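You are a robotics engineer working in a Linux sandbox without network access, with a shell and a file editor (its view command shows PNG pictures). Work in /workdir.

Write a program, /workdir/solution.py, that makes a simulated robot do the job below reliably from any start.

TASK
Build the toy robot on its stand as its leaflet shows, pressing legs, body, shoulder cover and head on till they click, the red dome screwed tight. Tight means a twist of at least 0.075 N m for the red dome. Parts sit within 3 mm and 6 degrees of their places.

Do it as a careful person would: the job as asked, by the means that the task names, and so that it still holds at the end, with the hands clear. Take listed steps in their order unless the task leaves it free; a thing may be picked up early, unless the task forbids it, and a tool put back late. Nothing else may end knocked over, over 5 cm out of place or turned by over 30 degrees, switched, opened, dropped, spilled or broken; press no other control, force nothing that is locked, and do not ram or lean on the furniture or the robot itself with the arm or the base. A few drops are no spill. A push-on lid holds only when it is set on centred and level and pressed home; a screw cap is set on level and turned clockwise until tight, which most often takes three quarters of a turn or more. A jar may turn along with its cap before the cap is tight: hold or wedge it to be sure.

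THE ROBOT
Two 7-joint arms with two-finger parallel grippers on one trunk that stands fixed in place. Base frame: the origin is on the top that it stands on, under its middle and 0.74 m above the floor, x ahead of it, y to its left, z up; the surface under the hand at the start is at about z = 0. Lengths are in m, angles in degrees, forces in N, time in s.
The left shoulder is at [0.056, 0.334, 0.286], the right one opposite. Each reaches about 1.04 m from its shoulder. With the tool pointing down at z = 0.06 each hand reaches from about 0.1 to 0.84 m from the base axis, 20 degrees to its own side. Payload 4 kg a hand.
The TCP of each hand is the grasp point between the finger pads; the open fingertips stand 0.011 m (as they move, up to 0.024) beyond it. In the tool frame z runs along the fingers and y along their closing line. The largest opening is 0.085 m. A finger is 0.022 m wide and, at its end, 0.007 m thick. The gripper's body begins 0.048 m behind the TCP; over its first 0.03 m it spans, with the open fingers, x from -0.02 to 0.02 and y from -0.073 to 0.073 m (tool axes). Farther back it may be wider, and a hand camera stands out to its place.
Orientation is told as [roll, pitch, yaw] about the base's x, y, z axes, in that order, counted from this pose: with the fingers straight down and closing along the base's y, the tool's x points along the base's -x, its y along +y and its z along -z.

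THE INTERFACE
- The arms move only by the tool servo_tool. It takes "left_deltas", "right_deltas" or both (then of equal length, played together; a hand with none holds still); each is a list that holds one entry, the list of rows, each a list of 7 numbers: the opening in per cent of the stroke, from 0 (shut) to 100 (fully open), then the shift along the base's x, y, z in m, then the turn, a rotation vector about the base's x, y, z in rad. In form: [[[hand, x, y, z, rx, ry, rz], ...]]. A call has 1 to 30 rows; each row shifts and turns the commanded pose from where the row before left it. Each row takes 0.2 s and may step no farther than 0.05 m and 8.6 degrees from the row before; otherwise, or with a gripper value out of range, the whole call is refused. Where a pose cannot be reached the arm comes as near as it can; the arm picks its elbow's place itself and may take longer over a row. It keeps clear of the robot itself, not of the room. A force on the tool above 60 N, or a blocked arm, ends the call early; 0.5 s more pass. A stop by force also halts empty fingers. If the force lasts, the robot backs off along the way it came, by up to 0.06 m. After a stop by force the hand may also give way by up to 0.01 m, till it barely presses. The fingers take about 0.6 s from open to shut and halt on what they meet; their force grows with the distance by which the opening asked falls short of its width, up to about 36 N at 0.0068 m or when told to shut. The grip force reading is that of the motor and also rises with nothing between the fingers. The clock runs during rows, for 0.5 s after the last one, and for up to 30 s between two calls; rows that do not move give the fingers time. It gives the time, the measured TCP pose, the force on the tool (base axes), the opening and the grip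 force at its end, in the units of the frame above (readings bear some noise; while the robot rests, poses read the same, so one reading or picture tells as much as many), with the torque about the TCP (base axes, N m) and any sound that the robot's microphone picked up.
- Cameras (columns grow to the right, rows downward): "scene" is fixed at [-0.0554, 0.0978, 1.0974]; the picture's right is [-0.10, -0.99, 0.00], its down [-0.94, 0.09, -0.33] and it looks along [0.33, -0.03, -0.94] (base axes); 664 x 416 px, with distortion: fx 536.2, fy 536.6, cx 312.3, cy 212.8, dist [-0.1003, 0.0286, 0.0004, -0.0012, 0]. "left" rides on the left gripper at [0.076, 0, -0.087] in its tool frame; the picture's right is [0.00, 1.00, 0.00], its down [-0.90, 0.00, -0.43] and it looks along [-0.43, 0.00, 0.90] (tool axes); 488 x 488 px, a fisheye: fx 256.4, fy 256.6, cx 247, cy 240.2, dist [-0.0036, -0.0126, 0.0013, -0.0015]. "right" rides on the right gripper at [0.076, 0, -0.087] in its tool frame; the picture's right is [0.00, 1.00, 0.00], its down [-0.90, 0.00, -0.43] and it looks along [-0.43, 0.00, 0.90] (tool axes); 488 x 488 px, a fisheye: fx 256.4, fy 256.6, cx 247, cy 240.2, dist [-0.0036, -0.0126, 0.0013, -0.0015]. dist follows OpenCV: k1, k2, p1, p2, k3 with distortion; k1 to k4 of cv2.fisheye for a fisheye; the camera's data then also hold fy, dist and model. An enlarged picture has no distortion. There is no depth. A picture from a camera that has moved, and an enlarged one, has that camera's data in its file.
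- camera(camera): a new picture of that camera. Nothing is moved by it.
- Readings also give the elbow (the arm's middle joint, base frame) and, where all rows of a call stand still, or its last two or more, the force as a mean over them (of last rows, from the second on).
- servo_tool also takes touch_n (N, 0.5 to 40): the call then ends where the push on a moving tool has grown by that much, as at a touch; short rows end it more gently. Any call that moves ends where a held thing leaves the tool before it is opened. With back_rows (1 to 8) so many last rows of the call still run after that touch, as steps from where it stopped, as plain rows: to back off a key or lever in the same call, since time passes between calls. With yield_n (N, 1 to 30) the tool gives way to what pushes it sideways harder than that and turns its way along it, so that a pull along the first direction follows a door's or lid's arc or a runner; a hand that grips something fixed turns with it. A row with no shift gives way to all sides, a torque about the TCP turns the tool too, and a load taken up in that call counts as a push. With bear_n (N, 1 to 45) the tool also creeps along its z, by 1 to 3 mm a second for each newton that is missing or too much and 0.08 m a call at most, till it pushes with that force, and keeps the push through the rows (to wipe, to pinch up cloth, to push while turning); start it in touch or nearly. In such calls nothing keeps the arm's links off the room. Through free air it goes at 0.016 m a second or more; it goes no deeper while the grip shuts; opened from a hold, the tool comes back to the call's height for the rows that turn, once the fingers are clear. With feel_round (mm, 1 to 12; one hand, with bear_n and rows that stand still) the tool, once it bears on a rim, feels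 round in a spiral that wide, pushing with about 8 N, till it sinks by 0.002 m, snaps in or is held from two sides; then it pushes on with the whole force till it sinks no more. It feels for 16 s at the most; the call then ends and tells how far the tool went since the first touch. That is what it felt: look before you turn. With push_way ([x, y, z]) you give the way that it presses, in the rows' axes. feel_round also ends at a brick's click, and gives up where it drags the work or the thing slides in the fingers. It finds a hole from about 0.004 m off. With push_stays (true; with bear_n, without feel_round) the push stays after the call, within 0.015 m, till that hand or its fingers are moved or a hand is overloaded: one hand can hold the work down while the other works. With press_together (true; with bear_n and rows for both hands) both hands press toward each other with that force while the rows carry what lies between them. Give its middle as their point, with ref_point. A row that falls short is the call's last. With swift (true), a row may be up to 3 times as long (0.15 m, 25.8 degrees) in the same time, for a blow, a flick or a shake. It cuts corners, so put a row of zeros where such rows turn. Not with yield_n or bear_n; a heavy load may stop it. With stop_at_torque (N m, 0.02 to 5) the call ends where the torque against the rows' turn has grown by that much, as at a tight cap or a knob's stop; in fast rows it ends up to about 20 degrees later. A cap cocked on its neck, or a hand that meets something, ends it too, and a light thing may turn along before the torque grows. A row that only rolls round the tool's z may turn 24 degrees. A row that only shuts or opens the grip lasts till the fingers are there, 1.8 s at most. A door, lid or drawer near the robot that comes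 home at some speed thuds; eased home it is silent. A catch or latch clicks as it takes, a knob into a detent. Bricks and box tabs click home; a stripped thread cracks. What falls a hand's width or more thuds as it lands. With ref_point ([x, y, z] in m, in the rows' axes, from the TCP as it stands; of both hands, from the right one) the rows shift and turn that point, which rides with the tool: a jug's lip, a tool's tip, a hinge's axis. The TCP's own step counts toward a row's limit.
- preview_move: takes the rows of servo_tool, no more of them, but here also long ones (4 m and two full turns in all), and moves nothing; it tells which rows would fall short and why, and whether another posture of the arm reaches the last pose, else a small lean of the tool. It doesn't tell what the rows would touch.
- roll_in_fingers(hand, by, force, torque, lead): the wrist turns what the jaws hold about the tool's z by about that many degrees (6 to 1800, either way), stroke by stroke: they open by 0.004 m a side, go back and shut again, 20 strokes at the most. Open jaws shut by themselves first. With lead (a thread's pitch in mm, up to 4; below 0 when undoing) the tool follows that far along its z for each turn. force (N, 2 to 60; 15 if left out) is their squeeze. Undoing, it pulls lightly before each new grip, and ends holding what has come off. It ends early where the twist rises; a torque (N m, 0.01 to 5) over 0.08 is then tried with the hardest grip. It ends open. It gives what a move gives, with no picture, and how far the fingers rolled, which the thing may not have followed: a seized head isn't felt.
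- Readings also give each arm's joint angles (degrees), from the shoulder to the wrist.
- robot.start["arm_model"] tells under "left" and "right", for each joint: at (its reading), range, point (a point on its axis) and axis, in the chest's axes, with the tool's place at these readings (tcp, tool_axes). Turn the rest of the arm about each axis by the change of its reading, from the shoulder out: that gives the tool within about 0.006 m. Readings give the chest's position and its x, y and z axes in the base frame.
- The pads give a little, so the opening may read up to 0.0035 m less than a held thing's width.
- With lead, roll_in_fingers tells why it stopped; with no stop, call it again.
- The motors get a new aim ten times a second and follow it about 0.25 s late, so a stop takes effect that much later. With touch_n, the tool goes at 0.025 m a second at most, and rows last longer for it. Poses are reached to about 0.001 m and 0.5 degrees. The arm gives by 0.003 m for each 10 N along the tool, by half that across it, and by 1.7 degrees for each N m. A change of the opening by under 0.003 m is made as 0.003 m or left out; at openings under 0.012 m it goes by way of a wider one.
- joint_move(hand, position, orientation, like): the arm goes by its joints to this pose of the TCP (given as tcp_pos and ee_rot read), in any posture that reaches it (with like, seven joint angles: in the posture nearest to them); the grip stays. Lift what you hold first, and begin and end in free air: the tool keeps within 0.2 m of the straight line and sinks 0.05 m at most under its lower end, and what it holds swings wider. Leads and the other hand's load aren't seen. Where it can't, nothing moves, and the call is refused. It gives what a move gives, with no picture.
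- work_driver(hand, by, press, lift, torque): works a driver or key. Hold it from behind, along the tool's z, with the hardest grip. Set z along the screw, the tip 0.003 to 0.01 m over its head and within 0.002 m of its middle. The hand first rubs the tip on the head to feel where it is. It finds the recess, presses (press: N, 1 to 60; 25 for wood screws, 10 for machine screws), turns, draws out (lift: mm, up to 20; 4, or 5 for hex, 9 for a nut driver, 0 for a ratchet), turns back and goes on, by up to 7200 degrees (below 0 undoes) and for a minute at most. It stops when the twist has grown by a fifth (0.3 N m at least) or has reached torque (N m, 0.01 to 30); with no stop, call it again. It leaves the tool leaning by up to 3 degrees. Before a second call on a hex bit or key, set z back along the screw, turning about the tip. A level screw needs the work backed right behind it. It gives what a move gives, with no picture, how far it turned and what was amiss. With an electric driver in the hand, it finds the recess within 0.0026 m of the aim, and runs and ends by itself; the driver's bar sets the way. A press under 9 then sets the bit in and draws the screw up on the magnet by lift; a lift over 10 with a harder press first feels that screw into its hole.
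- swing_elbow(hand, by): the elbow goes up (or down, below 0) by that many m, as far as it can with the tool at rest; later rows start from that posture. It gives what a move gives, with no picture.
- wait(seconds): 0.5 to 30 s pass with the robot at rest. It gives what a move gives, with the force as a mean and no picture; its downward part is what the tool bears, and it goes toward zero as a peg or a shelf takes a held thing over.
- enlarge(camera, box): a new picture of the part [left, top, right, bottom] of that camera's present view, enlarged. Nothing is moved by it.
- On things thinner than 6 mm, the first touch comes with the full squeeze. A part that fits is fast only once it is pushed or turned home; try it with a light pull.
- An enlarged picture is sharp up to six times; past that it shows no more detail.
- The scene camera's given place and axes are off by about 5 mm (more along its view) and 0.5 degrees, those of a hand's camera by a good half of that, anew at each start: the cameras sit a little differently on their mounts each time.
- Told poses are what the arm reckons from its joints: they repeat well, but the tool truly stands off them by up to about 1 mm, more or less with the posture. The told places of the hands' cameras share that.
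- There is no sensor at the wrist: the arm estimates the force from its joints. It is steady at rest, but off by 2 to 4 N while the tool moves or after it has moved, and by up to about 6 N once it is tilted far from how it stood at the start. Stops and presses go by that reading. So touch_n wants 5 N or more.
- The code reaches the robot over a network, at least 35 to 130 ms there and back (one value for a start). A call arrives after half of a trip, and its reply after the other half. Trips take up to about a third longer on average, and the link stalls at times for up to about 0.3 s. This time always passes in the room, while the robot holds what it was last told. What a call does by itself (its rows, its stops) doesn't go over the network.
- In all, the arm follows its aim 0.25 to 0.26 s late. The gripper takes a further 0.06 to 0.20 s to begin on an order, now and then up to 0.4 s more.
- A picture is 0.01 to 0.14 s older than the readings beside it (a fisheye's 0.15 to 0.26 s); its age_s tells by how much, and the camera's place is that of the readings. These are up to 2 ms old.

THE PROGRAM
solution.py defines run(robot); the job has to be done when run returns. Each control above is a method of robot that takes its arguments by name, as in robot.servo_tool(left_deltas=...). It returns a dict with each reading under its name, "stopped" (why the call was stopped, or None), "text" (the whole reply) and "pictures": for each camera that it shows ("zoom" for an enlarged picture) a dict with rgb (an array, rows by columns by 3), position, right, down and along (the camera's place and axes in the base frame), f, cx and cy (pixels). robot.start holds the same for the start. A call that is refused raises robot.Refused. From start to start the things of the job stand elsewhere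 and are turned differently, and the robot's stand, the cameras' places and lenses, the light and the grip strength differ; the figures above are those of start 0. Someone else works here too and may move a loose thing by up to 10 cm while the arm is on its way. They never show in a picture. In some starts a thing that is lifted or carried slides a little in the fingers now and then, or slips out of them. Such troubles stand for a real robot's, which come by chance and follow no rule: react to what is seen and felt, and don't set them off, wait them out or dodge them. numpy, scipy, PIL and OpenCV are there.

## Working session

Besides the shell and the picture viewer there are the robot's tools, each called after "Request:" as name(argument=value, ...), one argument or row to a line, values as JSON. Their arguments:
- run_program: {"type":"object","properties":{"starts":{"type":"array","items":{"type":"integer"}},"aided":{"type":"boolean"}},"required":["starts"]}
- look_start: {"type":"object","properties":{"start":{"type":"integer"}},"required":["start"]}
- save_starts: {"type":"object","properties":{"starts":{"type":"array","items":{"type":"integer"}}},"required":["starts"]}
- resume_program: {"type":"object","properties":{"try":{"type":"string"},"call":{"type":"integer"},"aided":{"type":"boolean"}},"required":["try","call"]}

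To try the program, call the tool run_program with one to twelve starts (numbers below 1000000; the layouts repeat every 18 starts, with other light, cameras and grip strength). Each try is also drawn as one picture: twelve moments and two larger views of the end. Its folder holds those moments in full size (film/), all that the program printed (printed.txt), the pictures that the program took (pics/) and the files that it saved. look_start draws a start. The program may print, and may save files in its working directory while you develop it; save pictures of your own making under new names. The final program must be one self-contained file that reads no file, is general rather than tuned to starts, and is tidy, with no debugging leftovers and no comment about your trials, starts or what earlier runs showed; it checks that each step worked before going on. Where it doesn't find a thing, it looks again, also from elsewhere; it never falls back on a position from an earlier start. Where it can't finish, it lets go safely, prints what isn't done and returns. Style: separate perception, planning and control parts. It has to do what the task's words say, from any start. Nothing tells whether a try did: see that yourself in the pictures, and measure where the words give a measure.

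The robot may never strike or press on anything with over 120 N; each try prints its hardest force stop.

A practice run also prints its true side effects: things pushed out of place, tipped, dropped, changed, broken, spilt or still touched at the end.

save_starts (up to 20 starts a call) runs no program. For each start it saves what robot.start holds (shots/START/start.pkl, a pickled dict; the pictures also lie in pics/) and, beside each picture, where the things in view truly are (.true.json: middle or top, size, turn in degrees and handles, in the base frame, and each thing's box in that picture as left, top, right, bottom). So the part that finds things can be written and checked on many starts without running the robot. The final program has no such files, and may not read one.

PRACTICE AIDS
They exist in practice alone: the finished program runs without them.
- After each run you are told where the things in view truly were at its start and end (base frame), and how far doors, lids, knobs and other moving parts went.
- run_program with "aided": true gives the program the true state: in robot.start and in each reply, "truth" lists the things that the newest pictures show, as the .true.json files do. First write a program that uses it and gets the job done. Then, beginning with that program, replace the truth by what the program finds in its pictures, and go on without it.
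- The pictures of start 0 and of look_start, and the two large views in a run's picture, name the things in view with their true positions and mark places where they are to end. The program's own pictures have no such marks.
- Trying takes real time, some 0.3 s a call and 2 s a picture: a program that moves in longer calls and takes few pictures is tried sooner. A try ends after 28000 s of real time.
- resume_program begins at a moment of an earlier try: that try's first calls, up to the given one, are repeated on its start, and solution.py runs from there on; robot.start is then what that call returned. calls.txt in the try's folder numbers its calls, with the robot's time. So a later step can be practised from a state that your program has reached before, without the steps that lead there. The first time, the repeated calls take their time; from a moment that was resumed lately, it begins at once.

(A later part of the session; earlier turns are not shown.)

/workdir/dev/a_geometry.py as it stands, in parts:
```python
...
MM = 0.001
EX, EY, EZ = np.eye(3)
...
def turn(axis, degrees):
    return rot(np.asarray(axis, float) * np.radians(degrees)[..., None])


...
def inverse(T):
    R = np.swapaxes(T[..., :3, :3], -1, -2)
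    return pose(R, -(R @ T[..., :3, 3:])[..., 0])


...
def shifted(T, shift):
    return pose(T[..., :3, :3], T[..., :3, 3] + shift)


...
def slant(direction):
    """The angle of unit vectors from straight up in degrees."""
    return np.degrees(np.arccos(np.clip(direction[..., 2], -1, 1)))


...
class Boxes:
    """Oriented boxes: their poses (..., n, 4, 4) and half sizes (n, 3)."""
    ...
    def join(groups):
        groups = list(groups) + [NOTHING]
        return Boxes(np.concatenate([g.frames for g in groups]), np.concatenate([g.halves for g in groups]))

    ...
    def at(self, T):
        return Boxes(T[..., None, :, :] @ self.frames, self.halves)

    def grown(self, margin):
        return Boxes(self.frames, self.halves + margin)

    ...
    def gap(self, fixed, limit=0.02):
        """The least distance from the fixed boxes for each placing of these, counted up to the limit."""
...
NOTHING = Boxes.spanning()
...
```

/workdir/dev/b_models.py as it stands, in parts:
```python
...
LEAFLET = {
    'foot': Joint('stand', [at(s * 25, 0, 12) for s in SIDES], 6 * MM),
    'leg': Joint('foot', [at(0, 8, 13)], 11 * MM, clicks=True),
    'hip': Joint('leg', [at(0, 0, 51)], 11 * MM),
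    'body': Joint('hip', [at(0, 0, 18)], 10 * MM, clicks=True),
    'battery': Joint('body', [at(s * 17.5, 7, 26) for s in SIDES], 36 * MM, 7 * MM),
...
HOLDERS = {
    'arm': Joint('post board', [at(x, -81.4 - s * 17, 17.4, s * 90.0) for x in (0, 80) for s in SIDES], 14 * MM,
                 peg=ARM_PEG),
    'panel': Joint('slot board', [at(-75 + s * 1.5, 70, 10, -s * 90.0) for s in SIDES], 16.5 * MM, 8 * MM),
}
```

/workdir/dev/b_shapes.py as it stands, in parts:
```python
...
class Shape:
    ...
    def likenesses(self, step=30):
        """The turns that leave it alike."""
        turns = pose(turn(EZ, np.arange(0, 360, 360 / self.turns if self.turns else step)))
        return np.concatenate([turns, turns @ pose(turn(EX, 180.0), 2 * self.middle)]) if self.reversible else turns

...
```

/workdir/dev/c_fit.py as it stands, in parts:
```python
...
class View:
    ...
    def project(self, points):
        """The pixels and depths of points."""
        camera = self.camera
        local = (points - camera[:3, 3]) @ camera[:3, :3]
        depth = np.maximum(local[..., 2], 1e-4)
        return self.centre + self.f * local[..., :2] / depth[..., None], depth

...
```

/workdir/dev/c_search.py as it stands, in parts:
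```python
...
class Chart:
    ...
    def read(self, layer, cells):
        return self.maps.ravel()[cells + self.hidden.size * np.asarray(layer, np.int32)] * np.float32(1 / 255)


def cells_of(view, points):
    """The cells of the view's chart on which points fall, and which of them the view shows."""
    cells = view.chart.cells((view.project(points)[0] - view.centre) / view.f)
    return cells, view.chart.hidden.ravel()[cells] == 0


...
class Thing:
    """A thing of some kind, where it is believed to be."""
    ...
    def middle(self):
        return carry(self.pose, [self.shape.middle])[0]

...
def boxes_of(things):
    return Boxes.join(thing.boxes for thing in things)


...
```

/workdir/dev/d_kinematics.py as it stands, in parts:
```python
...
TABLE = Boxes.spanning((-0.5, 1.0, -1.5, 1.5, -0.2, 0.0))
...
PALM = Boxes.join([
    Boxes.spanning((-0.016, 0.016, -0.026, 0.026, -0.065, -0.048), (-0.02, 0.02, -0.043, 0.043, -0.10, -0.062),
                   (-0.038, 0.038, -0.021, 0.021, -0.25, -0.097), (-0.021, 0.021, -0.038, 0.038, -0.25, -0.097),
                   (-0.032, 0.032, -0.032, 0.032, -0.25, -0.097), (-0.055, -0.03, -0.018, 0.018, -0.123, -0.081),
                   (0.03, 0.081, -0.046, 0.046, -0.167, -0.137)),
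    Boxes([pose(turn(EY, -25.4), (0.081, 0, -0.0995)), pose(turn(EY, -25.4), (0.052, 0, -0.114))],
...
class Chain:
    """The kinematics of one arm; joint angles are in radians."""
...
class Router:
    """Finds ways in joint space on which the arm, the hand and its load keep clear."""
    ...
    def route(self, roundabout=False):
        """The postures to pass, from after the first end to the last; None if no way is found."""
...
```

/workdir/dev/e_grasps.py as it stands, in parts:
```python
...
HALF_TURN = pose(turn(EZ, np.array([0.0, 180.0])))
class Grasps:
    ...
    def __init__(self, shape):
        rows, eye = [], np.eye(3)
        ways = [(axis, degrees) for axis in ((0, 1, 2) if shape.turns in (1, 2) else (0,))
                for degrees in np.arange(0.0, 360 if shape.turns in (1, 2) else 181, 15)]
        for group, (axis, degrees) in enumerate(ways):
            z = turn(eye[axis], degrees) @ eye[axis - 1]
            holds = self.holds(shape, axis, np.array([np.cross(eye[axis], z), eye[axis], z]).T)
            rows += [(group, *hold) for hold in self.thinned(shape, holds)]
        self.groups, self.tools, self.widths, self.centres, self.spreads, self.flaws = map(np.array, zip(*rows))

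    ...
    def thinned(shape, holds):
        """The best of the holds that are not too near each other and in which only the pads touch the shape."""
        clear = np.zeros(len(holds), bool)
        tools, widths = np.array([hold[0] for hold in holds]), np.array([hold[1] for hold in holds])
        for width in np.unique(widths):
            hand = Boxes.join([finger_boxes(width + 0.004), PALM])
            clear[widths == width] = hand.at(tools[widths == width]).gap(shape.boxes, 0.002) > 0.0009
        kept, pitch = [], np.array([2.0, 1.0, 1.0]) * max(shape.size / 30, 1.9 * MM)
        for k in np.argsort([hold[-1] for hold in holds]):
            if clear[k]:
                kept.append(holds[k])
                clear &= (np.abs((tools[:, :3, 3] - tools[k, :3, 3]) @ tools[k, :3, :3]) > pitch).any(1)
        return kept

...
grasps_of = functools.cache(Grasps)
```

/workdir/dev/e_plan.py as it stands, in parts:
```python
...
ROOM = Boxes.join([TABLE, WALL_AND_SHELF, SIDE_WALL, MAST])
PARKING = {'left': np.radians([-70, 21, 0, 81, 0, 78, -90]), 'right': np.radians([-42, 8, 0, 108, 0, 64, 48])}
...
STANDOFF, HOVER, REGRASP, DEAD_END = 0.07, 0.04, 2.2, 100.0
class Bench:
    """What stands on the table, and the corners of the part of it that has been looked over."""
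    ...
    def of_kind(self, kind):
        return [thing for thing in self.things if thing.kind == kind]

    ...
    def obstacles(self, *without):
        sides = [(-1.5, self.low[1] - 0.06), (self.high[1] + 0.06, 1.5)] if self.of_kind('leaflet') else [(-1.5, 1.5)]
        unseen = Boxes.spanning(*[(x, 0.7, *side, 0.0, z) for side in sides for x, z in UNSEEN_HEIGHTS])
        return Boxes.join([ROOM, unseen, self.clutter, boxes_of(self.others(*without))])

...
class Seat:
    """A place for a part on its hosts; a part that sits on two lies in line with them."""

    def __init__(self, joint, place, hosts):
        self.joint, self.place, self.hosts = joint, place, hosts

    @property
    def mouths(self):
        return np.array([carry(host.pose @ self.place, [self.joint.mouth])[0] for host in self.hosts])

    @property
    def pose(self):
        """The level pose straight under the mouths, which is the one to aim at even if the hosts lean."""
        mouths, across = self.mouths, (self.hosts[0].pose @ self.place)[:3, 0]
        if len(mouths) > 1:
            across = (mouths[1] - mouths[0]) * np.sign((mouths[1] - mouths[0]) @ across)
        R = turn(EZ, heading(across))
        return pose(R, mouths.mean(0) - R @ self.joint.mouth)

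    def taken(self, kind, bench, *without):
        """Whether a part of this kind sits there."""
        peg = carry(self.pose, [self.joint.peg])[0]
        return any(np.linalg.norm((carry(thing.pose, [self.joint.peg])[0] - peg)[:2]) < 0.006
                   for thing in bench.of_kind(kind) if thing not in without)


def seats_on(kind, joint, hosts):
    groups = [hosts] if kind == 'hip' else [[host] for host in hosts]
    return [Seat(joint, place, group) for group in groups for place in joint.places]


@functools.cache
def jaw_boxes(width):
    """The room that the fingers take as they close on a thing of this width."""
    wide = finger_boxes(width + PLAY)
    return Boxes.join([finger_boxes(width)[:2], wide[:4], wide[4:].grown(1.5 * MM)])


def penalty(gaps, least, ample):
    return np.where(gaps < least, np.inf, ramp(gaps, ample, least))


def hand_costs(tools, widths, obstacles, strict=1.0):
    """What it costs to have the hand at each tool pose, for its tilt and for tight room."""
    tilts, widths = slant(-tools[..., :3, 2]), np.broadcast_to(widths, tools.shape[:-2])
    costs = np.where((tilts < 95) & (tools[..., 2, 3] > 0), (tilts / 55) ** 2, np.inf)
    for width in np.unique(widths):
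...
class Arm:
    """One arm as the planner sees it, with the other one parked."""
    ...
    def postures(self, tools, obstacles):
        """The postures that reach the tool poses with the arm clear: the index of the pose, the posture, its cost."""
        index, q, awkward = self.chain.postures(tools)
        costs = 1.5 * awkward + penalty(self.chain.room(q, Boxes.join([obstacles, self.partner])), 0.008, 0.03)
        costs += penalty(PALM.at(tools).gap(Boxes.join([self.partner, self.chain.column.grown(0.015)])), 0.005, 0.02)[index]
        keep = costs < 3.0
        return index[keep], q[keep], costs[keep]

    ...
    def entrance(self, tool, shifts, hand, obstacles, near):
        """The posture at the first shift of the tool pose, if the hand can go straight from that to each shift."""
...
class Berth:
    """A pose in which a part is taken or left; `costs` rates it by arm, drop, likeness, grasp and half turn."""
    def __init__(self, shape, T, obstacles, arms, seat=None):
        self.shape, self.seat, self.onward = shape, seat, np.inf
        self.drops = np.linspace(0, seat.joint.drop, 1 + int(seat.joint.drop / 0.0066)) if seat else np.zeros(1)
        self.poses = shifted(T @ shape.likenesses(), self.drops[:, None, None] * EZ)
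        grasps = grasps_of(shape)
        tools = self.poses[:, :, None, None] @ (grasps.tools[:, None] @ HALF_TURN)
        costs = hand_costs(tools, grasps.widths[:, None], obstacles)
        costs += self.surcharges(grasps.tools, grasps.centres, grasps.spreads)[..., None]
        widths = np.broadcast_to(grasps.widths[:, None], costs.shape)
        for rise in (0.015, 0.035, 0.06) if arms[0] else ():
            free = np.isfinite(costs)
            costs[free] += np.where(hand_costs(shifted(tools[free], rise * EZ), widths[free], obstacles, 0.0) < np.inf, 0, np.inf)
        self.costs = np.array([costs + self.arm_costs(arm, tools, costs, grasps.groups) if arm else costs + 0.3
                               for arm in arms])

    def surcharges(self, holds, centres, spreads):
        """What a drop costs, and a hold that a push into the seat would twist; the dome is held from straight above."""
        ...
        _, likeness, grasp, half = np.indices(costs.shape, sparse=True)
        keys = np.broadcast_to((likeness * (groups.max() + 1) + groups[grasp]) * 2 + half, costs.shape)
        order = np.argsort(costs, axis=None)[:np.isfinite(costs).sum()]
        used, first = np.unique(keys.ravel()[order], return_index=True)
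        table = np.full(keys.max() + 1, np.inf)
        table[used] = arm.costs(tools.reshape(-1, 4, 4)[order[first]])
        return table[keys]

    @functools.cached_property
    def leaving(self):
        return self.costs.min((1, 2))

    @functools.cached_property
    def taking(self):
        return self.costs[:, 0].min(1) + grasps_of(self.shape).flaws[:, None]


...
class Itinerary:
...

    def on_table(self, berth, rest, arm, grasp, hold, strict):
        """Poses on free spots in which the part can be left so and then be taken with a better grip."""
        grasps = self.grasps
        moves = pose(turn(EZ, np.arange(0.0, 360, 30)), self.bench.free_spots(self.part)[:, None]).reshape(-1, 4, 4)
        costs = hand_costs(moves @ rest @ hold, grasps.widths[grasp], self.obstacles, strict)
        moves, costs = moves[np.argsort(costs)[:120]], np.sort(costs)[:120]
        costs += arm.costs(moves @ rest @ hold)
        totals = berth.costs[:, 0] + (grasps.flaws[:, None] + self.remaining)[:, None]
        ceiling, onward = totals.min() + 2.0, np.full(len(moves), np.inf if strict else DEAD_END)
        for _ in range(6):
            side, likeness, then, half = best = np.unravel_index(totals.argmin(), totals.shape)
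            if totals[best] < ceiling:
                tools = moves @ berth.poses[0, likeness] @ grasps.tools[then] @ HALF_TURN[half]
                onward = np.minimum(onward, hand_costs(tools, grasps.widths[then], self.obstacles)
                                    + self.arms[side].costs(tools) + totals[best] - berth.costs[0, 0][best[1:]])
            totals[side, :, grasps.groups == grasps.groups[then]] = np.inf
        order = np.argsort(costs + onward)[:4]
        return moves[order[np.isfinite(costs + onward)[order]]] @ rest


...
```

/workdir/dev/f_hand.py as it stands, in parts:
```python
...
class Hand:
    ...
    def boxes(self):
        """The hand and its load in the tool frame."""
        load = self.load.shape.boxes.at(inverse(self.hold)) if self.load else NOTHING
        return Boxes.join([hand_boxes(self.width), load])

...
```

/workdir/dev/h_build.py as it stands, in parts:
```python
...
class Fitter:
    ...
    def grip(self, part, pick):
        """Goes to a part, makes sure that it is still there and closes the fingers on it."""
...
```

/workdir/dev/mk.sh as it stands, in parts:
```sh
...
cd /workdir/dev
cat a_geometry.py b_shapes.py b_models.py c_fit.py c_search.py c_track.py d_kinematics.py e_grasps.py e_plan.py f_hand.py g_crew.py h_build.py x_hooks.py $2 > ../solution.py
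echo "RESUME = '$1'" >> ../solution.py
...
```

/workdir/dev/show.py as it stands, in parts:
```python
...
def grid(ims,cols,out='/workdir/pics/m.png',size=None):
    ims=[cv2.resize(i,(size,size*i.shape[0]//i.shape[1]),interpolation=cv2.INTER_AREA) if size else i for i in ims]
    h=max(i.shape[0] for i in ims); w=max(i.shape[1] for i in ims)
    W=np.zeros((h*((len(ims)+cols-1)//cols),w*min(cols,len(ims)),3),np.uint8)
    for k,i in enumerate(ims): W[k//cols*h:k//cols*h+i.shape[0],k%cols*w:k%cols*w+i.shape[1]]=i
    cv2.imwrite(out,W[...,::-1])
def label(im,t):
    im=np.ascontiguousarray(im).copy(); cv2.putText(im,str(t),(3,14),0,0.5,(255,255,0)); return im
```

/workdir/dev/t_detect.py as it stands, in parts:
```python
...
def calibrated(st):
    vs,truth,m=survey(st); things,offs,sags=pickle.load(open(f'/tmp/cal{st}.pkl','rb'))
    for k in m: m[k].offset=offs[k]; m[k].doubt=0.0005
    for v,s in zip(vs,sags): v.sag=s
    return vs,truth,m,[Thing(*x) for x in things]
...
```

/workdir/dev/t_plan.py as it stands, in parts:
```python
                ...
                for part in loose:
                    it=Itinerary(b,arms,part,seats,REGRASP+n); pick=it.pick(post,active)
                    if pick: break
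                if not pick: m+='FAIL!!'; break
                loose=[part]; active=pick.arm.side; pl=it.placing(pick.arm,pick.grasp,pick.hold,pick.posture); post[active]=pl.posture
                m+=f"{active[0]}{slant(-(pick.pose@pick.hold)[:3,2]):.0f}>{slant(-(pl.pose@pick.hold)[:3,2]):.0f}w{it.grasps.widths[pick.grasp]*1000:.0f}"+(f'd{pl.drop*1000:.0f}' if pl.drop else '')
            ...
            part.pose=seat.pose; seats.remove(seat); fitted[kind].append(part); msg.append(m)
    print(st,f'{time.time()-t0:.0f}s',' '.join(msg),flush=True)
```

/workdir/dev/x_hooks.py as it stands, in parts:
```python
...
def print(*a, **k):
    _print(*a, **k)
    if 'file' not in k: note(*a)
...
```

View /workdir/pics/m.png

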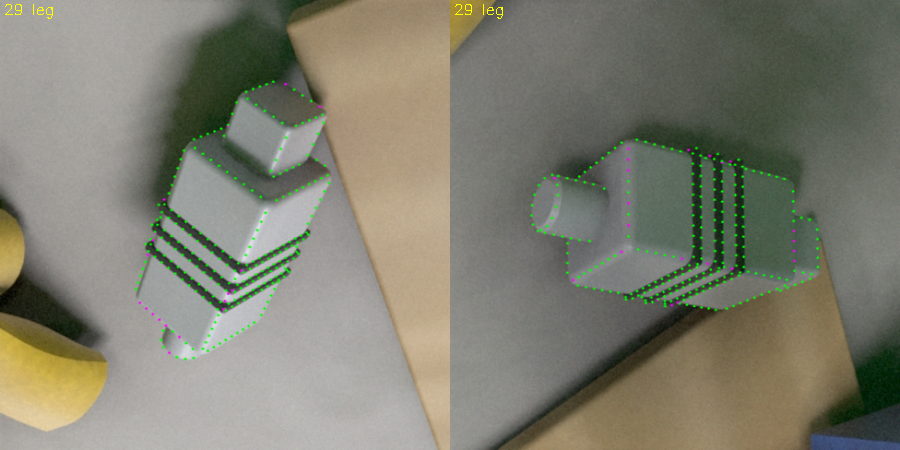

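```bash
cd /workdir/dev; python3 - <<'E'
def sub(f,a,b,n=1):
    s=open(f).read(); assert s.count(a)>=1,(f,a); open(f,'w').write(s.replace(a,b,n))
sub('e_grasps.py','''        ways = [(axis, degrees) for axis in ((0, 1, 2) if shape.turns in (1, 2) else (0,))
                for degrees in np.arange(0.0, 360 if shape.turns in (1, 2) else 181, 15)]
''','''        spans = {0: (181, 0, 1), 4: (181, 0, 90)}.get(shape.turns, (360, 360, 360))
        ways = [(axis, degrees) for axis, span in enumerate(spans) for degrees in np.arange(0.0, span, 15)]
''')
sub('e_grasps.py','''        clear = np.zeros(len(holds), bool)
''','''        clear = np.zeros(len(holds), bool)
''')
s=open('e_plan.py').read()
i=s.index("    @functools.cached_property\n    def leaving"); j=s.index("    def on_table(")
s=s[:i]+'''    @property
    def leaving(self):
        return self.costs.min((1, 2))

    @property
    def taking(self):
        return self.costs[:, 0].min(1) + grasps_of(self.shape).flaws[:, None]

    def strike(self, side, grasp, half, likeness=slice(None)):
        """Rules out a hold that has failed a closer check, and doubts those that turn the tool alike."""
        groups, costs = grasps_of(self.shape).groups, self.costs[side % len(self.costs)]
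        costs[:, likeness, groups == groups[grasp], half] += 0.7
        costs[:, likeness, grasp, half] = np.inf


def grounded(shape, T):
    """The pose in which the shape, turned as in T, touches the table at the origin."""
    corners = shape.hull @ T[:3, :3].T
    return pose(T[:3, :3], -corners.mean(0) * (1 - EZ) - corners[:, 2].min() * EZ)


class Placing(NamedTuple):
    """Where to leave a part: the seat if any, its pose in that, how far above it is let go, the posture over it."""
    seat: Seat
    lie: np.ndarray
    drop: float
    posture: np.ndarray = None

    @property
    def pose(self):
        return self.seat.pose @ self.lie if self.seat else self.lie


class Pick(NamedTuple):
    """How to take a part: its pose, the tool's pose in it, the posture from which the hand goes in, where it goes."""
    arm: Arm
    pose: np.ndarray
    grasp: int
    hold: np.ndarray
    posture: np.ndarray
    placing: Placing = None


class Itinerary:
    """The cheapest ways of a part to one of the seats, by way of a holder or the table where it needs another grip."""

    def __init__(self, bench, arms, part, seats, regrasp):
        self.bench, self.arms, self.part, self.grasps = bench, arms, part, grasps_of(part.shape)
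        self.obstacles, self.regrasp, self.checks, shape = bench.obstacles(part), regrasp, 250, part.shape
        self.goals = [Berth(shape, seat.pose, self.obstacles, arms, seat) for seat in seats]
        holder = HOLDERS.get(part.kind)
        holders = seats_on(part.kind, holder, bench.of_kind(holder.host)) if holder else []
        self.stops = [Berth(shape, seat.pose, self.obstacles, arms, seat) for seat in holders
                      if not seat.taken(part.kind, bench, part) and self.fits(seat)]
        self.stops += [Berth(shape, T, TABLE, [None]) for T, margin in shape.rests
                       if margin > 20 and (shape.turns or T[2, 2] > 0.99)]
        self.last_resort = Berth(shape, grounded(shape, part.pose), TABLE, [None])
        self.rate()

    def fits(self, seat):
        others = Boxes.join([boxes_of(self.bench.others(self.part, *seat.hosts)), self.bench.clutter])
        return self.part.shape.boxes.at(seat.pose).gap(others) > 0.002

    def rate(self):
        """Works out what remains to be paid after each stop, and with each arm, grasp and half turn."""
        berths, taking = self.goals + self.stops, [stop.taking for stop in self.stops]
        leaving = np.broadcast_arrays(*[berth.leaving for berth in berths], np.zeros((len(self.arms), 1, 1)))[:-1]
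        onward = np.r_[np.zeros(len(self.goals)), np.full(len(self.stops), DEAD_END)]
        for _ in range(4):
            totals = leaving + onward[:, None, None, None]
            self.remaining, self.next = totals.min(0), totals.argmin(0)
            onward[len(self.goals):] = [min(self.regrasp + (each + self.remaining).min(), DEAD_END) for each in taking]
        for berth, value in zip(berths, onward):
            berth.onward = value

    def pick(self, T, postures, active, bound=DEAD_END):
        """The best way to take the part from a pose that has been checked all the way to a seat, or None."""
        start, switching = Berth(self.part.shape, T, self.obstacles, self.arms), [arm.side != active for arm in self.arms]
        while self.checks > 0:
            totals = start.costs[:, 0] + (self.grasps.flaws[:, None] + self.remaining)[:, None]
            totals += 0.4 * np.reshape(switching, (-1, 1, 1, 1))
            if totals.min() > bound:
                break
            self.checks -= 1
            side, likeness, grasp, half = np.unravel_index(totals.argmin(), totals.shape)
            arm, T, hold = self.arms[side], start.poses[0, likeness], self.grasps.tools[grasp] @ HALF_TURN[half]
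            tool, berth = T @ hold, (self.goals + self.stops)[self.next[side, grasp, half]]
            posture = arm.entrance(tool, [-STANDOFF * tool[:3, 2], STANDOFF * EZ], self.hand(grasp), self.obstacles,
                                   postures[arm.side])
            if posture is None:
                start.strike(side, grasp, half, likeness)
                continue
            pick = Pick(arm, T, grasp, hold, posture)
            placing = next(self.placings(pick, [berth], 1.0), None)
            if placing and self.leads_on(pick, placing, berth, postures):
                return pick._replace(placing=placing)
            berth.strike(side, grasp, half)
            self.rate()
        return None

    def hand(self, grasp):
        return Boxes.join([jaw_boxes(self.grasps.widths[grasp]), PALM])

    def leads_on(self, pick, placing, berth, postures):
        """Whether the part can be carried to its placing and, if that is only a stop, be taken on from there."""
        arm, loaded = pick.arm, Boxes.join([self.hand(pick.grasp), self.part.shape.boxes.at(inverse(pick.hold))])
        router = Router(arm.chain, Boxes.join([self.obstacles, arm.partner]), loaded, [pick.posture, placing.posture])
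        return router.route() and (berth in self.goals or self.pick(
            placing.pose, postures | {arm.side: placing.posture}, arm.side, berth.onward - self.regrasp + 2.0))

    def destination(self, pick, aside):
        """Where to bring the part as it is really held: as planned if that still goes; aside is on the table."""
        berths = [berth for berth in self.goals + self.stops if not (aside and berth.seat)]
        planned = None if aside else self.checked(pick, pick.placing, 0.0)
        return planned or next(itertools.chain(self.placings(pick, berths, 0.0),
                                               self.placings(pick, [self.last_resort], 0.0)), None)

    def placings(self, pick, berths, strict):
        """The ways to leave the part in one of the berths, the best first."""
        grasps, grasp, hold, options = self.grasps, pick.grasp, pick.hold, []
        for berth in berths:
            costs = hand_costs(berth.poses @ hold, grasps.widths[grasp], self.obstacles if berth.seat else TABLE, strict)
            costs += berth.surcharges(hold[None], grasps.centres[[grasp]], grasps.spreads[[grasp]])[..., 0]
            if berth.seat:
                costs += pick.arm.costs((berth.poses @ hold).reshape(-1, 4, 4)).reshape(costs.shape)
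            order = np.argsort(costs, axis=None)[:min(np.isfinite(costs).sum(), 4 if berth.seat else 1)]
            options += [(costs.flat[k] + berth.onward, berth, *np.unravel_index(k, costs.shape)) for k in order]
        for _, berth, drop, likeness in sorted(options, key=lambda option: option[0]):
            T = berth.poses[0, likeness]
            lies = [berth.lies[likeness]] if berth.seat else self.on_table(berth, T, pick.arm, grasp, hold, strict)
            yield from filter(None, (self.checked(pick, Placing(berth.seat, lie, berth.drops[drop]), strict)
                                     for lie in lies))

    def checked(self, pick, placing, strict):
        """The placing with its posture if the hand can get in and out, else None."""
        tool, hand = shifted(placing.pose, placing.drop * EZ) @ pick.hold, self.hand(pick.grasp)
        rise = HOVER + (placing.seat.joint.entry - placing.drop if placing.seat else 0)
        posture = pick.arm.entrance(tool, [rise * EZ, -STANDOFF * tool[:3, 2]], hand.grown((strict - 1) * MM),
                                    self.obstacles, pick.posture)
        return None if posture is None else placing._replace(posture=posture)

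'''+s[j:]
s=s.replace('''        self.shape, self.seat, self.onward = shape, seat, np.inf
''','''        self.shape, self.seat, self.onward, self.lies = shape, seat, DEAD_END, shape.likenesses()
''').replace("shifted(T @ shape.likenesses(), self.drops","shifted(T @ self.lies, self.drops")
open('e_plan.py','w').write(s)
s=open('t_plan.py').read()
s=s.replace("it.pick(post,active)","it.pick(part.pose,post,active)").replace("pl=it.placing(pick.arm,pick.grasp,pick.hold,pick.posture)","pl=pick.placing").replace("m+='FAIL!!'; break","m+='FAIL!!'; pickle.dump(([(t.kind,t.pose,t.share) for t in b.things],(b.clutter.frames,b.clutter.halves),b.low,b.high,{k:[b.things.index(t) for t in v] for k,v in fitted.items()},b.things.index(part)),open(f'/tmp/fail_{st}_{kind}.pkl','wb')); break")
s=s.replace("' '.join(msg)","' '.join(m for m in msg if '[' in m or '!' in m or 'miss' in m)")
open('t_plan.py','w').write(s)
E
cat both.sh; ls /tmp/det*.pkl | tr '\n' ' '; rm -f /tmp/fail_*; (timeout 560 python3 t_plan.py 5 25 26 28 29 > /tmp/p1.txt 2>&1 & timeout 560 python3 t_plan.py 30 32 34 35 24 > /tmp/p2.txt 2>&1; wait); cat /tmp/p1.txt /tmp/p2.txt
```

```text
#!/bin/bash
(python3 $1 0 1 2 3 4 5 24 25 26 > /tmp/a.txt &  python3 $1 27 28 29 30 31 32 33 34 35 > /tmp/b.txt; wait); cat /tmp/a.txt /tmp/b.txt
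/tmp/det0.pkl /tmp/det1.pkl /tmp/det2.pkl /tmp/det24.pkl /tmp/det25.pkl /tmp/det26.pkl /tmp/det27.pkl /tmp/det28.pkl /tmp/det29.pkl /tmp/det3.pkl /tmp/det30.pkl /tmp/det31.pkl /tmp/det32.pkl /tmp/det33.pkl /tmp/det34.pkl /tmp/det35.pkl /tmp/det4.pkl /tmp/det5.pkl 5 55s leg:l1>30w62[T]l30>60w22 bod:l35>58w70[T]l47>30w70[T]l45>45w70 pan:l15>75w44d8[H]l0>0w28d7 arm:l14>75w21[H]l15>15w21 arm:r47>45w34[H]l15>15w21 dom:r5>0w22[T]l0>0w22
25 42s leg:missingFAIL!! arm:l47>45w34[H]l15>15w21 arm:r36>31w17[T]r46>45w34[H]l15>15w21 hea:FAIL!!
26 47s leg:l3>30w62[T]l30>60w22 arm:r12>14w34[T]l61>30w34[H]l0>0w21 arm:FAIL!! dom:r5>0w22[T]l0>0w22
28 53s leg:r1>0w22[T]r45>45w22 pan:l45>45w44d8[H]l30>30w44d20 arm:l2>1w17[T]r46>45w34[H]l0>0w21 arm:r11>1w17[T]r46>45w34[H]l0>0w21
29 50s bat:FAIL!! arm:l2>1w16[T]l46>45w34[H]l15>15w21 arm:l10>1w17[T]l61>30w34[H]l0>0w21 dom:r3>0w22[T]l0>0w22
30 49s leg:l14>15w22[T]l30>60w22 bod:FAIL!! arm:r13>14w17[T]r61>30w34[H]l0>0w21 arm:l18>1w17[T]l61>30w34[H]l0>0w21 dom:r17>15w22[T]l0>0w22
32 41s pan:FAIL!! arm:l28>29w17[T]r46>45w34[H]l15>15w21 arm:FAIL!! dom:l16>15w22[T]l0>0w22
34 66s leg:l1>0w62[T]l45>45w22 leg:l1>0w62[T]l45>45w22 bod:l29>58w70[T]l47>30w70[T]l45>45w70 pan:l30>60w44[H]l0>0w28d7 arm:l32>31w17[T]l61>30w34[H]l15>15w21 arm:r22>29w17[T]l61>30w34[H]l15>15w21 dom:r5>0w22[T]l0>0w22
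35 53s leg:l0>0w62[T]r45>45w22 bod:l33>75w70[T]l0>0w50 pan:FAIL!! arm:l2>1w17[T]r31>60w34[H]l15>15w21 arm:l13>14w17[T]r46>45w34[H]l15>15w21
24 63s foo:r15>15w32[T]r0>0w34 pan:l32>56w44[T]l34>60w28[T]l0>90w20 arm:l2>1w17[T]r46>45w34[H]l0>0w21 arm:l28>31w34[T]l61>30w34[H]r0>0w21
```

```bash
cd /workdir/dev; cat t_detect.py | head -16; cat > t_fail.py <<'E'
exec(open('/workdir/dev/t_plan.py').read().split("if __na"+"me__")[0])
import glob
def load(f):
    th,cl,lo,hi,fi,ip=pickle.load(open(f,'rb')); b=Bench(); b.things=[Thing(*x) for x in th]; b.clutter=Boxes(*cl); b.low,b.high=lo,hi
    return b,{k:[b.things[i] for i in v] for k,v in fi.items()},b.things[ip]
if __name__=='__main__':
  ims=[]
  for f in sorted(glob.glob('/tmp/fail_*')):
    st=int(f.split('_')[1]); b,fi,part=load(f)
    if part.middle[0]<0.02: continue
    vs=calibrated(st)[0]
    vs=sorted([v for v in vs if cells_of(v,part.middle[None])[1][0]],key=lambda v:np.linalg.norm(v.eye-part.middle))
    for v in vs[:2]:
        im=v.rgb.copy(); c,d=v.project(part.middle); r=int(0.11*v.f/d)
        for p in v.project(b.clutter.frames[:,:3,3]+b.clutter.halves*EZ)[0]: cv2.circle(im,tuple(p.astype(int)),3,(0,255,255),-1)
        for p in v.project(part.hull)[0]: cv2.circle(im,tuple(p.astype(int)),2,(0,255,0),-1)
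        im=cv2.getRectSubPix(im,(2*r,2*r),tuple(map(float,c)))
        ims.append(label(cv2.resize(im,(320,320),interpolation=cv2.INTER_AREA),f'{st} {part.kind} {part.middle.round(2)}'))
  grid(ims,4)
E
python3 t_fail.py
```

```text
import os; os.environ['OMP_NUM_THREADS']=os.environ['OPENBLAS_NUM_THREADS']='1'
exec(open('/workdir/dev/devfit.py').read()); cv2.setNumThreads(1)
NAME={'stand':'robot stand','foot':'robot foot','hip':'robot hip block','battery':'green battery','panel':'robot chest panel','arm':'robot arm','collar':'robot collar','antenna':'robot antenna','leg':'robot leg','body':'robot body','cover':'robot shoulder cover','head':'robot head','dome':'red dome'}
def check(th,truth):
    ts=[t for t in truth if t['name']==NAME.get(th.kind) or th.kind=='dome' and 'dome' in t['name']]
    if not ts: return f'{th.kind[:3]}:{th.share*100:.0f}'
    t=min(ts,key=lambda t:np.linalg.norm(th.middle-t['centre'])); d=np.linalg.norm(th.middle-t['centre'])*1000; dt=slant(th.pose[:3,2])-t['tilt']
    dy=(heading(th.pose[:3,0])-t['yaw']+180)%360-180; n=th.shape.turns
    dy=0 if not n or (th.kind=='leg' and t['tilt']>45) else (dy+180/n)%(360/n)-180/n
    if t['tilt']>45 and th.pose[2,0]**2>.5: dy=0
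    if th.kind=='arm': dy=(dy+360)%360-180
    if th.kind=='collar' and abs(dt)>6: dt=180-dt-2*t['tilt']
    bad=d>5 or abs(dt)>6 or abs(dy)>6
    return f"{th.kind[:3]}:{th.share*100:.0f}"+(f"!!(d{d:.0f} t{dt:.0f} y{dy:.0f})" if bad else '')
def calibrated(st):
    vs,truth,m=survey(st); things,offs,sags=pickle.load(open(f'/tmp/cal{st}.pkl','rb'))
```

View /workdir/pics/m.png

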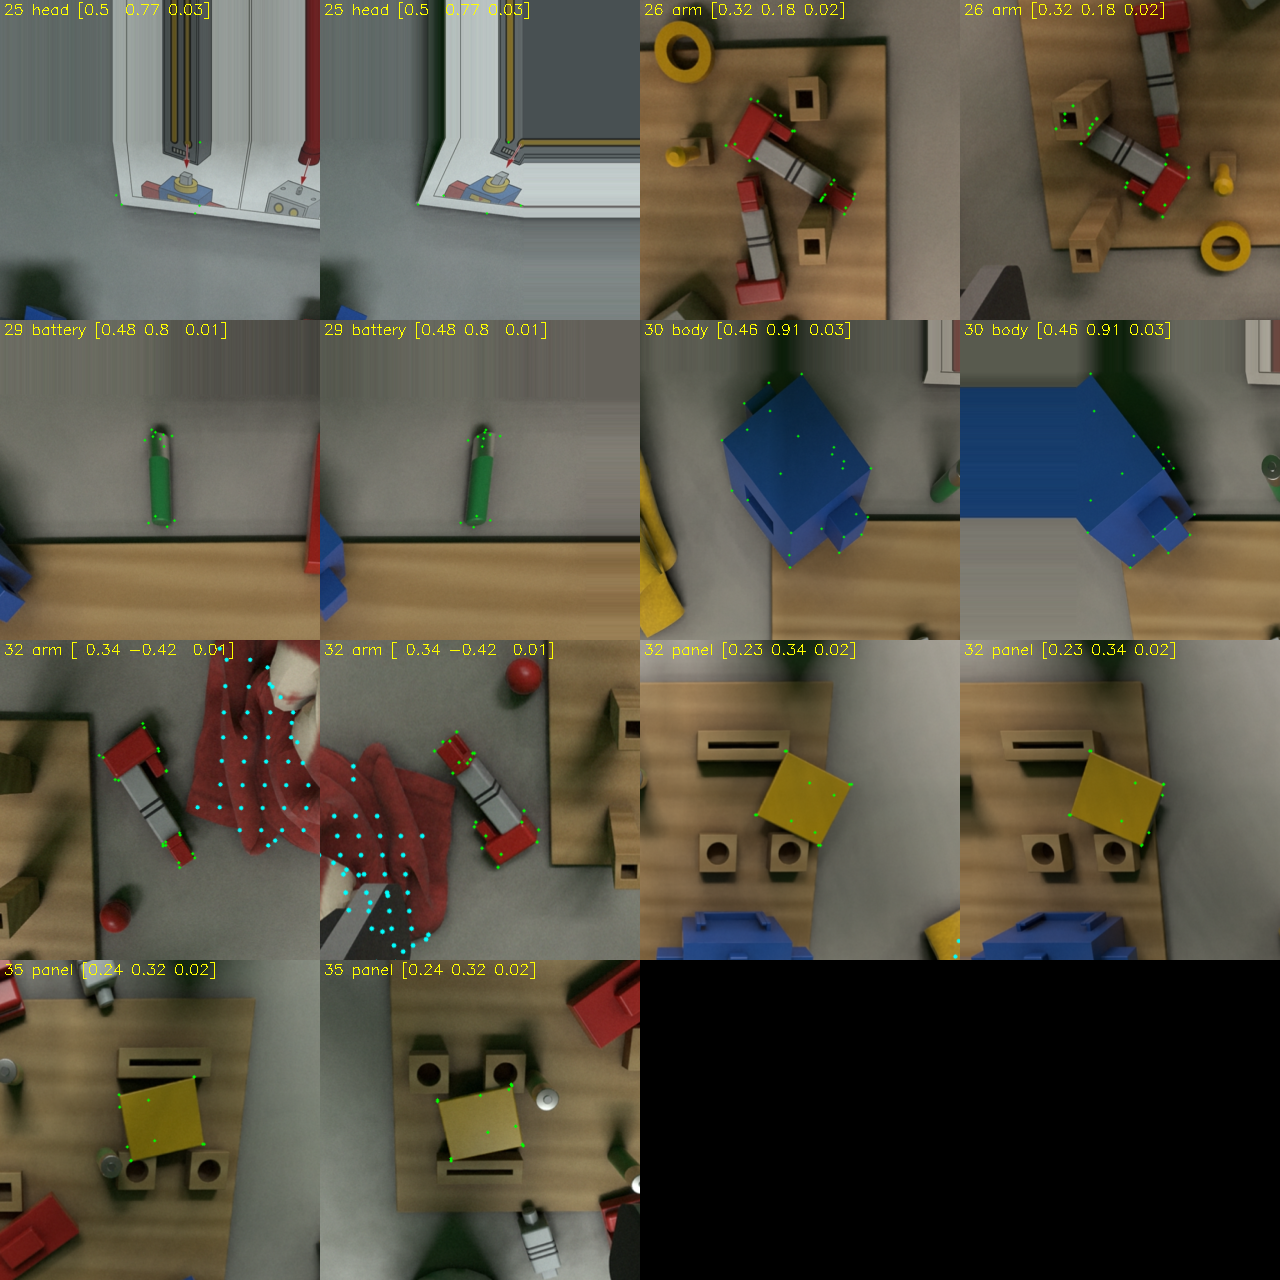

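```bash
cd /workdir/dev; cat > t_diag.py <<'E'
exec(open('/workdir/dev/t_fail.py').read().split("if __na"+"me__")[0])
chains={s:Chain(S0['arm_model'][s],S0['chest position']) for s in ('left','right')}; arms=[Arm(s,chains) for s in chains]
for f in sys.argv[1:] or sorted(glob.glob('/tmp/fail_*')):
    b,fi,part=load(f); kind=part.kind
    if part.middle[0]<0.02 or kind=='head': continue
    joint=LEAFLET[kind]; seats=[x for x in seats_on(kind,joint,fi[joint.host]) if not x.taken(kind,b,part)]
    it=Itinerary(b,arms,part,seats,REGRASP); print(f,'stops',[(('H' if x.seat else 'T'),round(float(x.onward),1)) for x in it.stops])
    cl=b.clutter; b.clutter=NOTHING; noc=b.obstacles(part); b.clutter=cl
    sets={'all':it.obstacles,'nocloth':noc,'things':Boxes.join([ROOM,boxes_of(b.others(part))]),'noleaf':Boxes.join([ROOM,boxes_of([t for t in b.others(part) if t.kind!='leaflet'])]),'room':ROOM}
    for k,o in sets.items():
        s0=Berth(part.shape,part.pose,o,[None]); s1=Berth(part.shape,part.pose,o,arms); tot=s1.costs[:,0]+(it.grasps.flaws[:,None]+it.remaining)[:,None]
        print('  ',k,np.isfinite(s0.costs).sum(),np.isfinite(s1.costs).sum((1,2,3,4)),tot.min((1,2,3)).round(1),end=';')
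    e0=Arm.entrance; log=[]
    def ent(self,tool,shifts,hand,obstacles,near):
        q=e0(self,tool,shifts,hand,obstacles,near)
        ways=np.concatenate([shifted(tool,np.linspace(0,1,8)[1:,None]*sh) for sh in shifts])
        log.append(f"{self.side[0]}{tool[:3,3].round(2)}t{slant(-tool[:3,2]):.0f}{'ok' if q is not None else 'gap%.0f'%(1000*hand.at(ways).gap(Boxes.join([obstacles,self.partner,self.chain.column]),0.002).min())}"); return q
    Arm.entrance=ent; p=it.pick(part.pose,dict(PARKING),'left'); Arm.entrance=e0
    print('\n  ',bool(p),len(log),*log[:4],'...',*log[-2:])
E
python3 t_diag.py; sed -n 1,62p d_kinematics.py
```

```text
/tmp/fail_26_arm.pkl stops [('H', 5.6), ('H', 7.1), ('H', 5.6), ('H', 5.9), ('T', 12.6), ('T', 14.0), ('T', 14.0)]
   all 0 [0 0] [inf inf];   nocloth 0 [0 0] [inf inf];   things 0 [0 0] [inf inf];   noleaf 0 [0 0] [inf inf];   room 730 [715 539] [11.  12.6];
   False 0 ...
/tmp/fail_29_battery.pkl stops []
   all 109 [109   0] [inf inf];   nocloth 109 [109   0] [inf inf];   things 109 [109   0] [inf inf];   noleaf 181 [161   0] [10.7  inf];   room 199 [179   0] [10.7  inf];
   False 0 ...
/tmp/fail_30_body.pkl stops [('T', 3.5), ('T', 10.2), ('T', 6.4)]
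   all 807 [363   0] [6.5 inf];   nocloth 852 [363   0] [6.5 inf];   things 924 [363   0] [6.5 inf];   noleaf 1125 [368   0] [6.5 inf];   room 1180 [421   0] [6.5 inf];
   False 15 l[0.42 0.87 0.07]t9ok l[0.42 0.87 0.06]t9ok l[0.5  0.93 0.05]t9gap2 l[0.5  0.93 0.05]t9gap2 ... l[0.47 0.92 0.07]t9ok l[0.37 0.5  0.13]t90gap2
/tmp/fail_32_arm.pkl stops [('H', 5.3), ('H', 5.6), ('H', 5.3), ('H', 5.6), ('T', 12.3), ('T', 13.6), ('T', 13.9)]
   all 0 [0 0] [inf inf];   nocloth 240 [  0 108] [ inf 16.9];   things 281 [  0 139] [ inf 16.9];   noleaf 281 [  0 139] [ inf 16.9];   room 403 [  0 251] [ inf 12.1];
   False 0 ...
/tmp/fail_32_panel.pkl stops [('H', 7.5), ('H', 6.3), ('T', 15.8), ('T', 7.6)]
   all 159 [53 96] [inf inf];   nocloth 159 [53 96] [inf inf];   things 159 [53 96] [inf inf];   noleaf 159 [53 96] [inf inf];   room 1370 [362 575] [ 6.8 19.7];
   False 0 ...
/tmp/fail_35_panel.pkl stops [('H', 6.3), ('H', 6.3), ('T', 15.6), ('T', 7.4)]
   all 55 [17 12] [inf inf];   nocloth 55 [17 12] [inf inf];   things 55 [17 12] [inf inf];   noleaf 55 [17 12] [inf inf];   room 1353 [444 546] [6.8 7.4];
   False 0 ...


# ======================================================================================================================
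# Planning: the robot's own shape, its postures and its ways
# ======================================================================================================================

STROKE, ARM_GAP = 0.085, 0.025
PAD_HALF_WIDTH, PAD_LENGTH = 0.011, 0.0375
CAMERA_PLACE = np.array([0.076, 0.0, -0.087])
CAMERA_AXES = unit([[0, 1, 0], [-0.903, 0, -0.43], [-0.43, 0, 0.903]]).T
TABLE = Boxes.spanning((-0.5, 1.0, -1.5, 1.5, -0.2, 0.0))
WALL_AND_SHELF = Boxes.spanning((0.68, 1.0, -1.5, 1.5, 0.0, 1.2), (0.41, 1.0, -1.5, 1.5, 0.725, 1.2))
SIDE_WALL = Boxes.spanning((-1.0, 1.0, -1.5, -0.67, 0.0, 1.2))
MAST = Boxes.spanning((-0.08, 0.09, -0.065, 0.065, 0.0, 0.14), (-0.5, 0.03, -0.09, 0.09, 0.0, 0.3),
                      (-0.5, -0.03, -0.14, 0.14, 0.0, 1.0))


def tip_reach(width):
    """How far the fingertips stand beyond the TCP at this opening."""
    return np.sqrt(0.0575 ** 2 - (width / 2 - 0.0057) ** 2) - 0.0331


def finger_boxes(width):
    """Pads, finger backs and links at this opening, in the tool frame."""
    def link(a, b, half_x, side):
        a, b = np.array([0, side * a[0], a[1]]), np.array([0, side * b[0], b[1]])
        return Boxes([pose(align(EZ, b - a), (a + b) / 2)], [(half_x, 0.0065, np.linalg.norm(b - a) / 2 + 0.006)])

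    y, tip = width / 2, tip_reach(width)
    swing = np.radians(np.interp(width, (0.0, 0.025, STROKE), (38.0, 23.0, -12.0)))
    driver = (0.0306 + 0.0325 * np.cos(swing), -0.0845 + 0.0325 * np.sin(swing))
    groups = [Boxes.spanning(*[(-0.011, 0.011, s * y, s * (y + 0.007), tip - PAD_LENGTH, tip) for s in (-1, 1)])]
    for s in (-1, 1):
        groups += [Boxes.spanning((-0.011, 0.011, s * (y + 0.006), s * (y + 0.013), tip - 0.040, tip - 0.0055),
                                  (-0.015, 0.015, s * (y + 0.002), s * (y + 0.030), tip - 0.054, tip - 0.038)),
                   link((0.0132, -0.0775), (y + 0.0075, tip - 0.0445), 0.0195, s),
                   link(driver, (y + 0.0255, tip - 0.051), 0.014, s)]
    return Boxes.join(groups)


PALM = Boxes.join([
    Boxes.spanning((-0.016, 0.016, -0.026, 0.026, -0.065, -0.048), (-0.02, 0.02, -0.043, 0.043, -0.10, -0.062),
                   (-0.038, 0.038, -0.021, 0.021, -0.25, -0.097), (-0.021, 0.021, -0.038, 0.038, -0.25, -0.097),
                   (-0.032, 0.032, -0.032, 0.032, -0.25, -0.097), (-0.055, -0.03, -0.018, 0.018, -0.123, -0.081),
                   (0.03, 0.081, -0.046, 0.046, -0.167, -0.137)),
    Boxes([pose(turn(EY, -25.4), (0.081, 0, -0.0995)), pose(turn(EY, -25.4), (0.052, 0, -0.114))],
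          [(0.015, 0.016, 0.014), (0.022, 0.012, 0.006)])])


def hand_boxes(*widths):
    """The whole hand with its fingers at each of these openings."""
    return Boxes.join([finger_boxes(w) for w in widths] + [PALM])


def rod(a, b, radius):
    """An eight-sided rod from a to b."""
    frames = pose(align(EZ, b - a) @ turn(EZ, np.arange(0.0, 180, 45)), (a + b) / 2)
    return Boxes(frames, [(radius, 0.414 * radius, np.linalg.norm(b - a) / 2 + 0.85 * radius)] * 4)


class Chain:
    """The kinematics of one arm; joint angles are in radians."""
```

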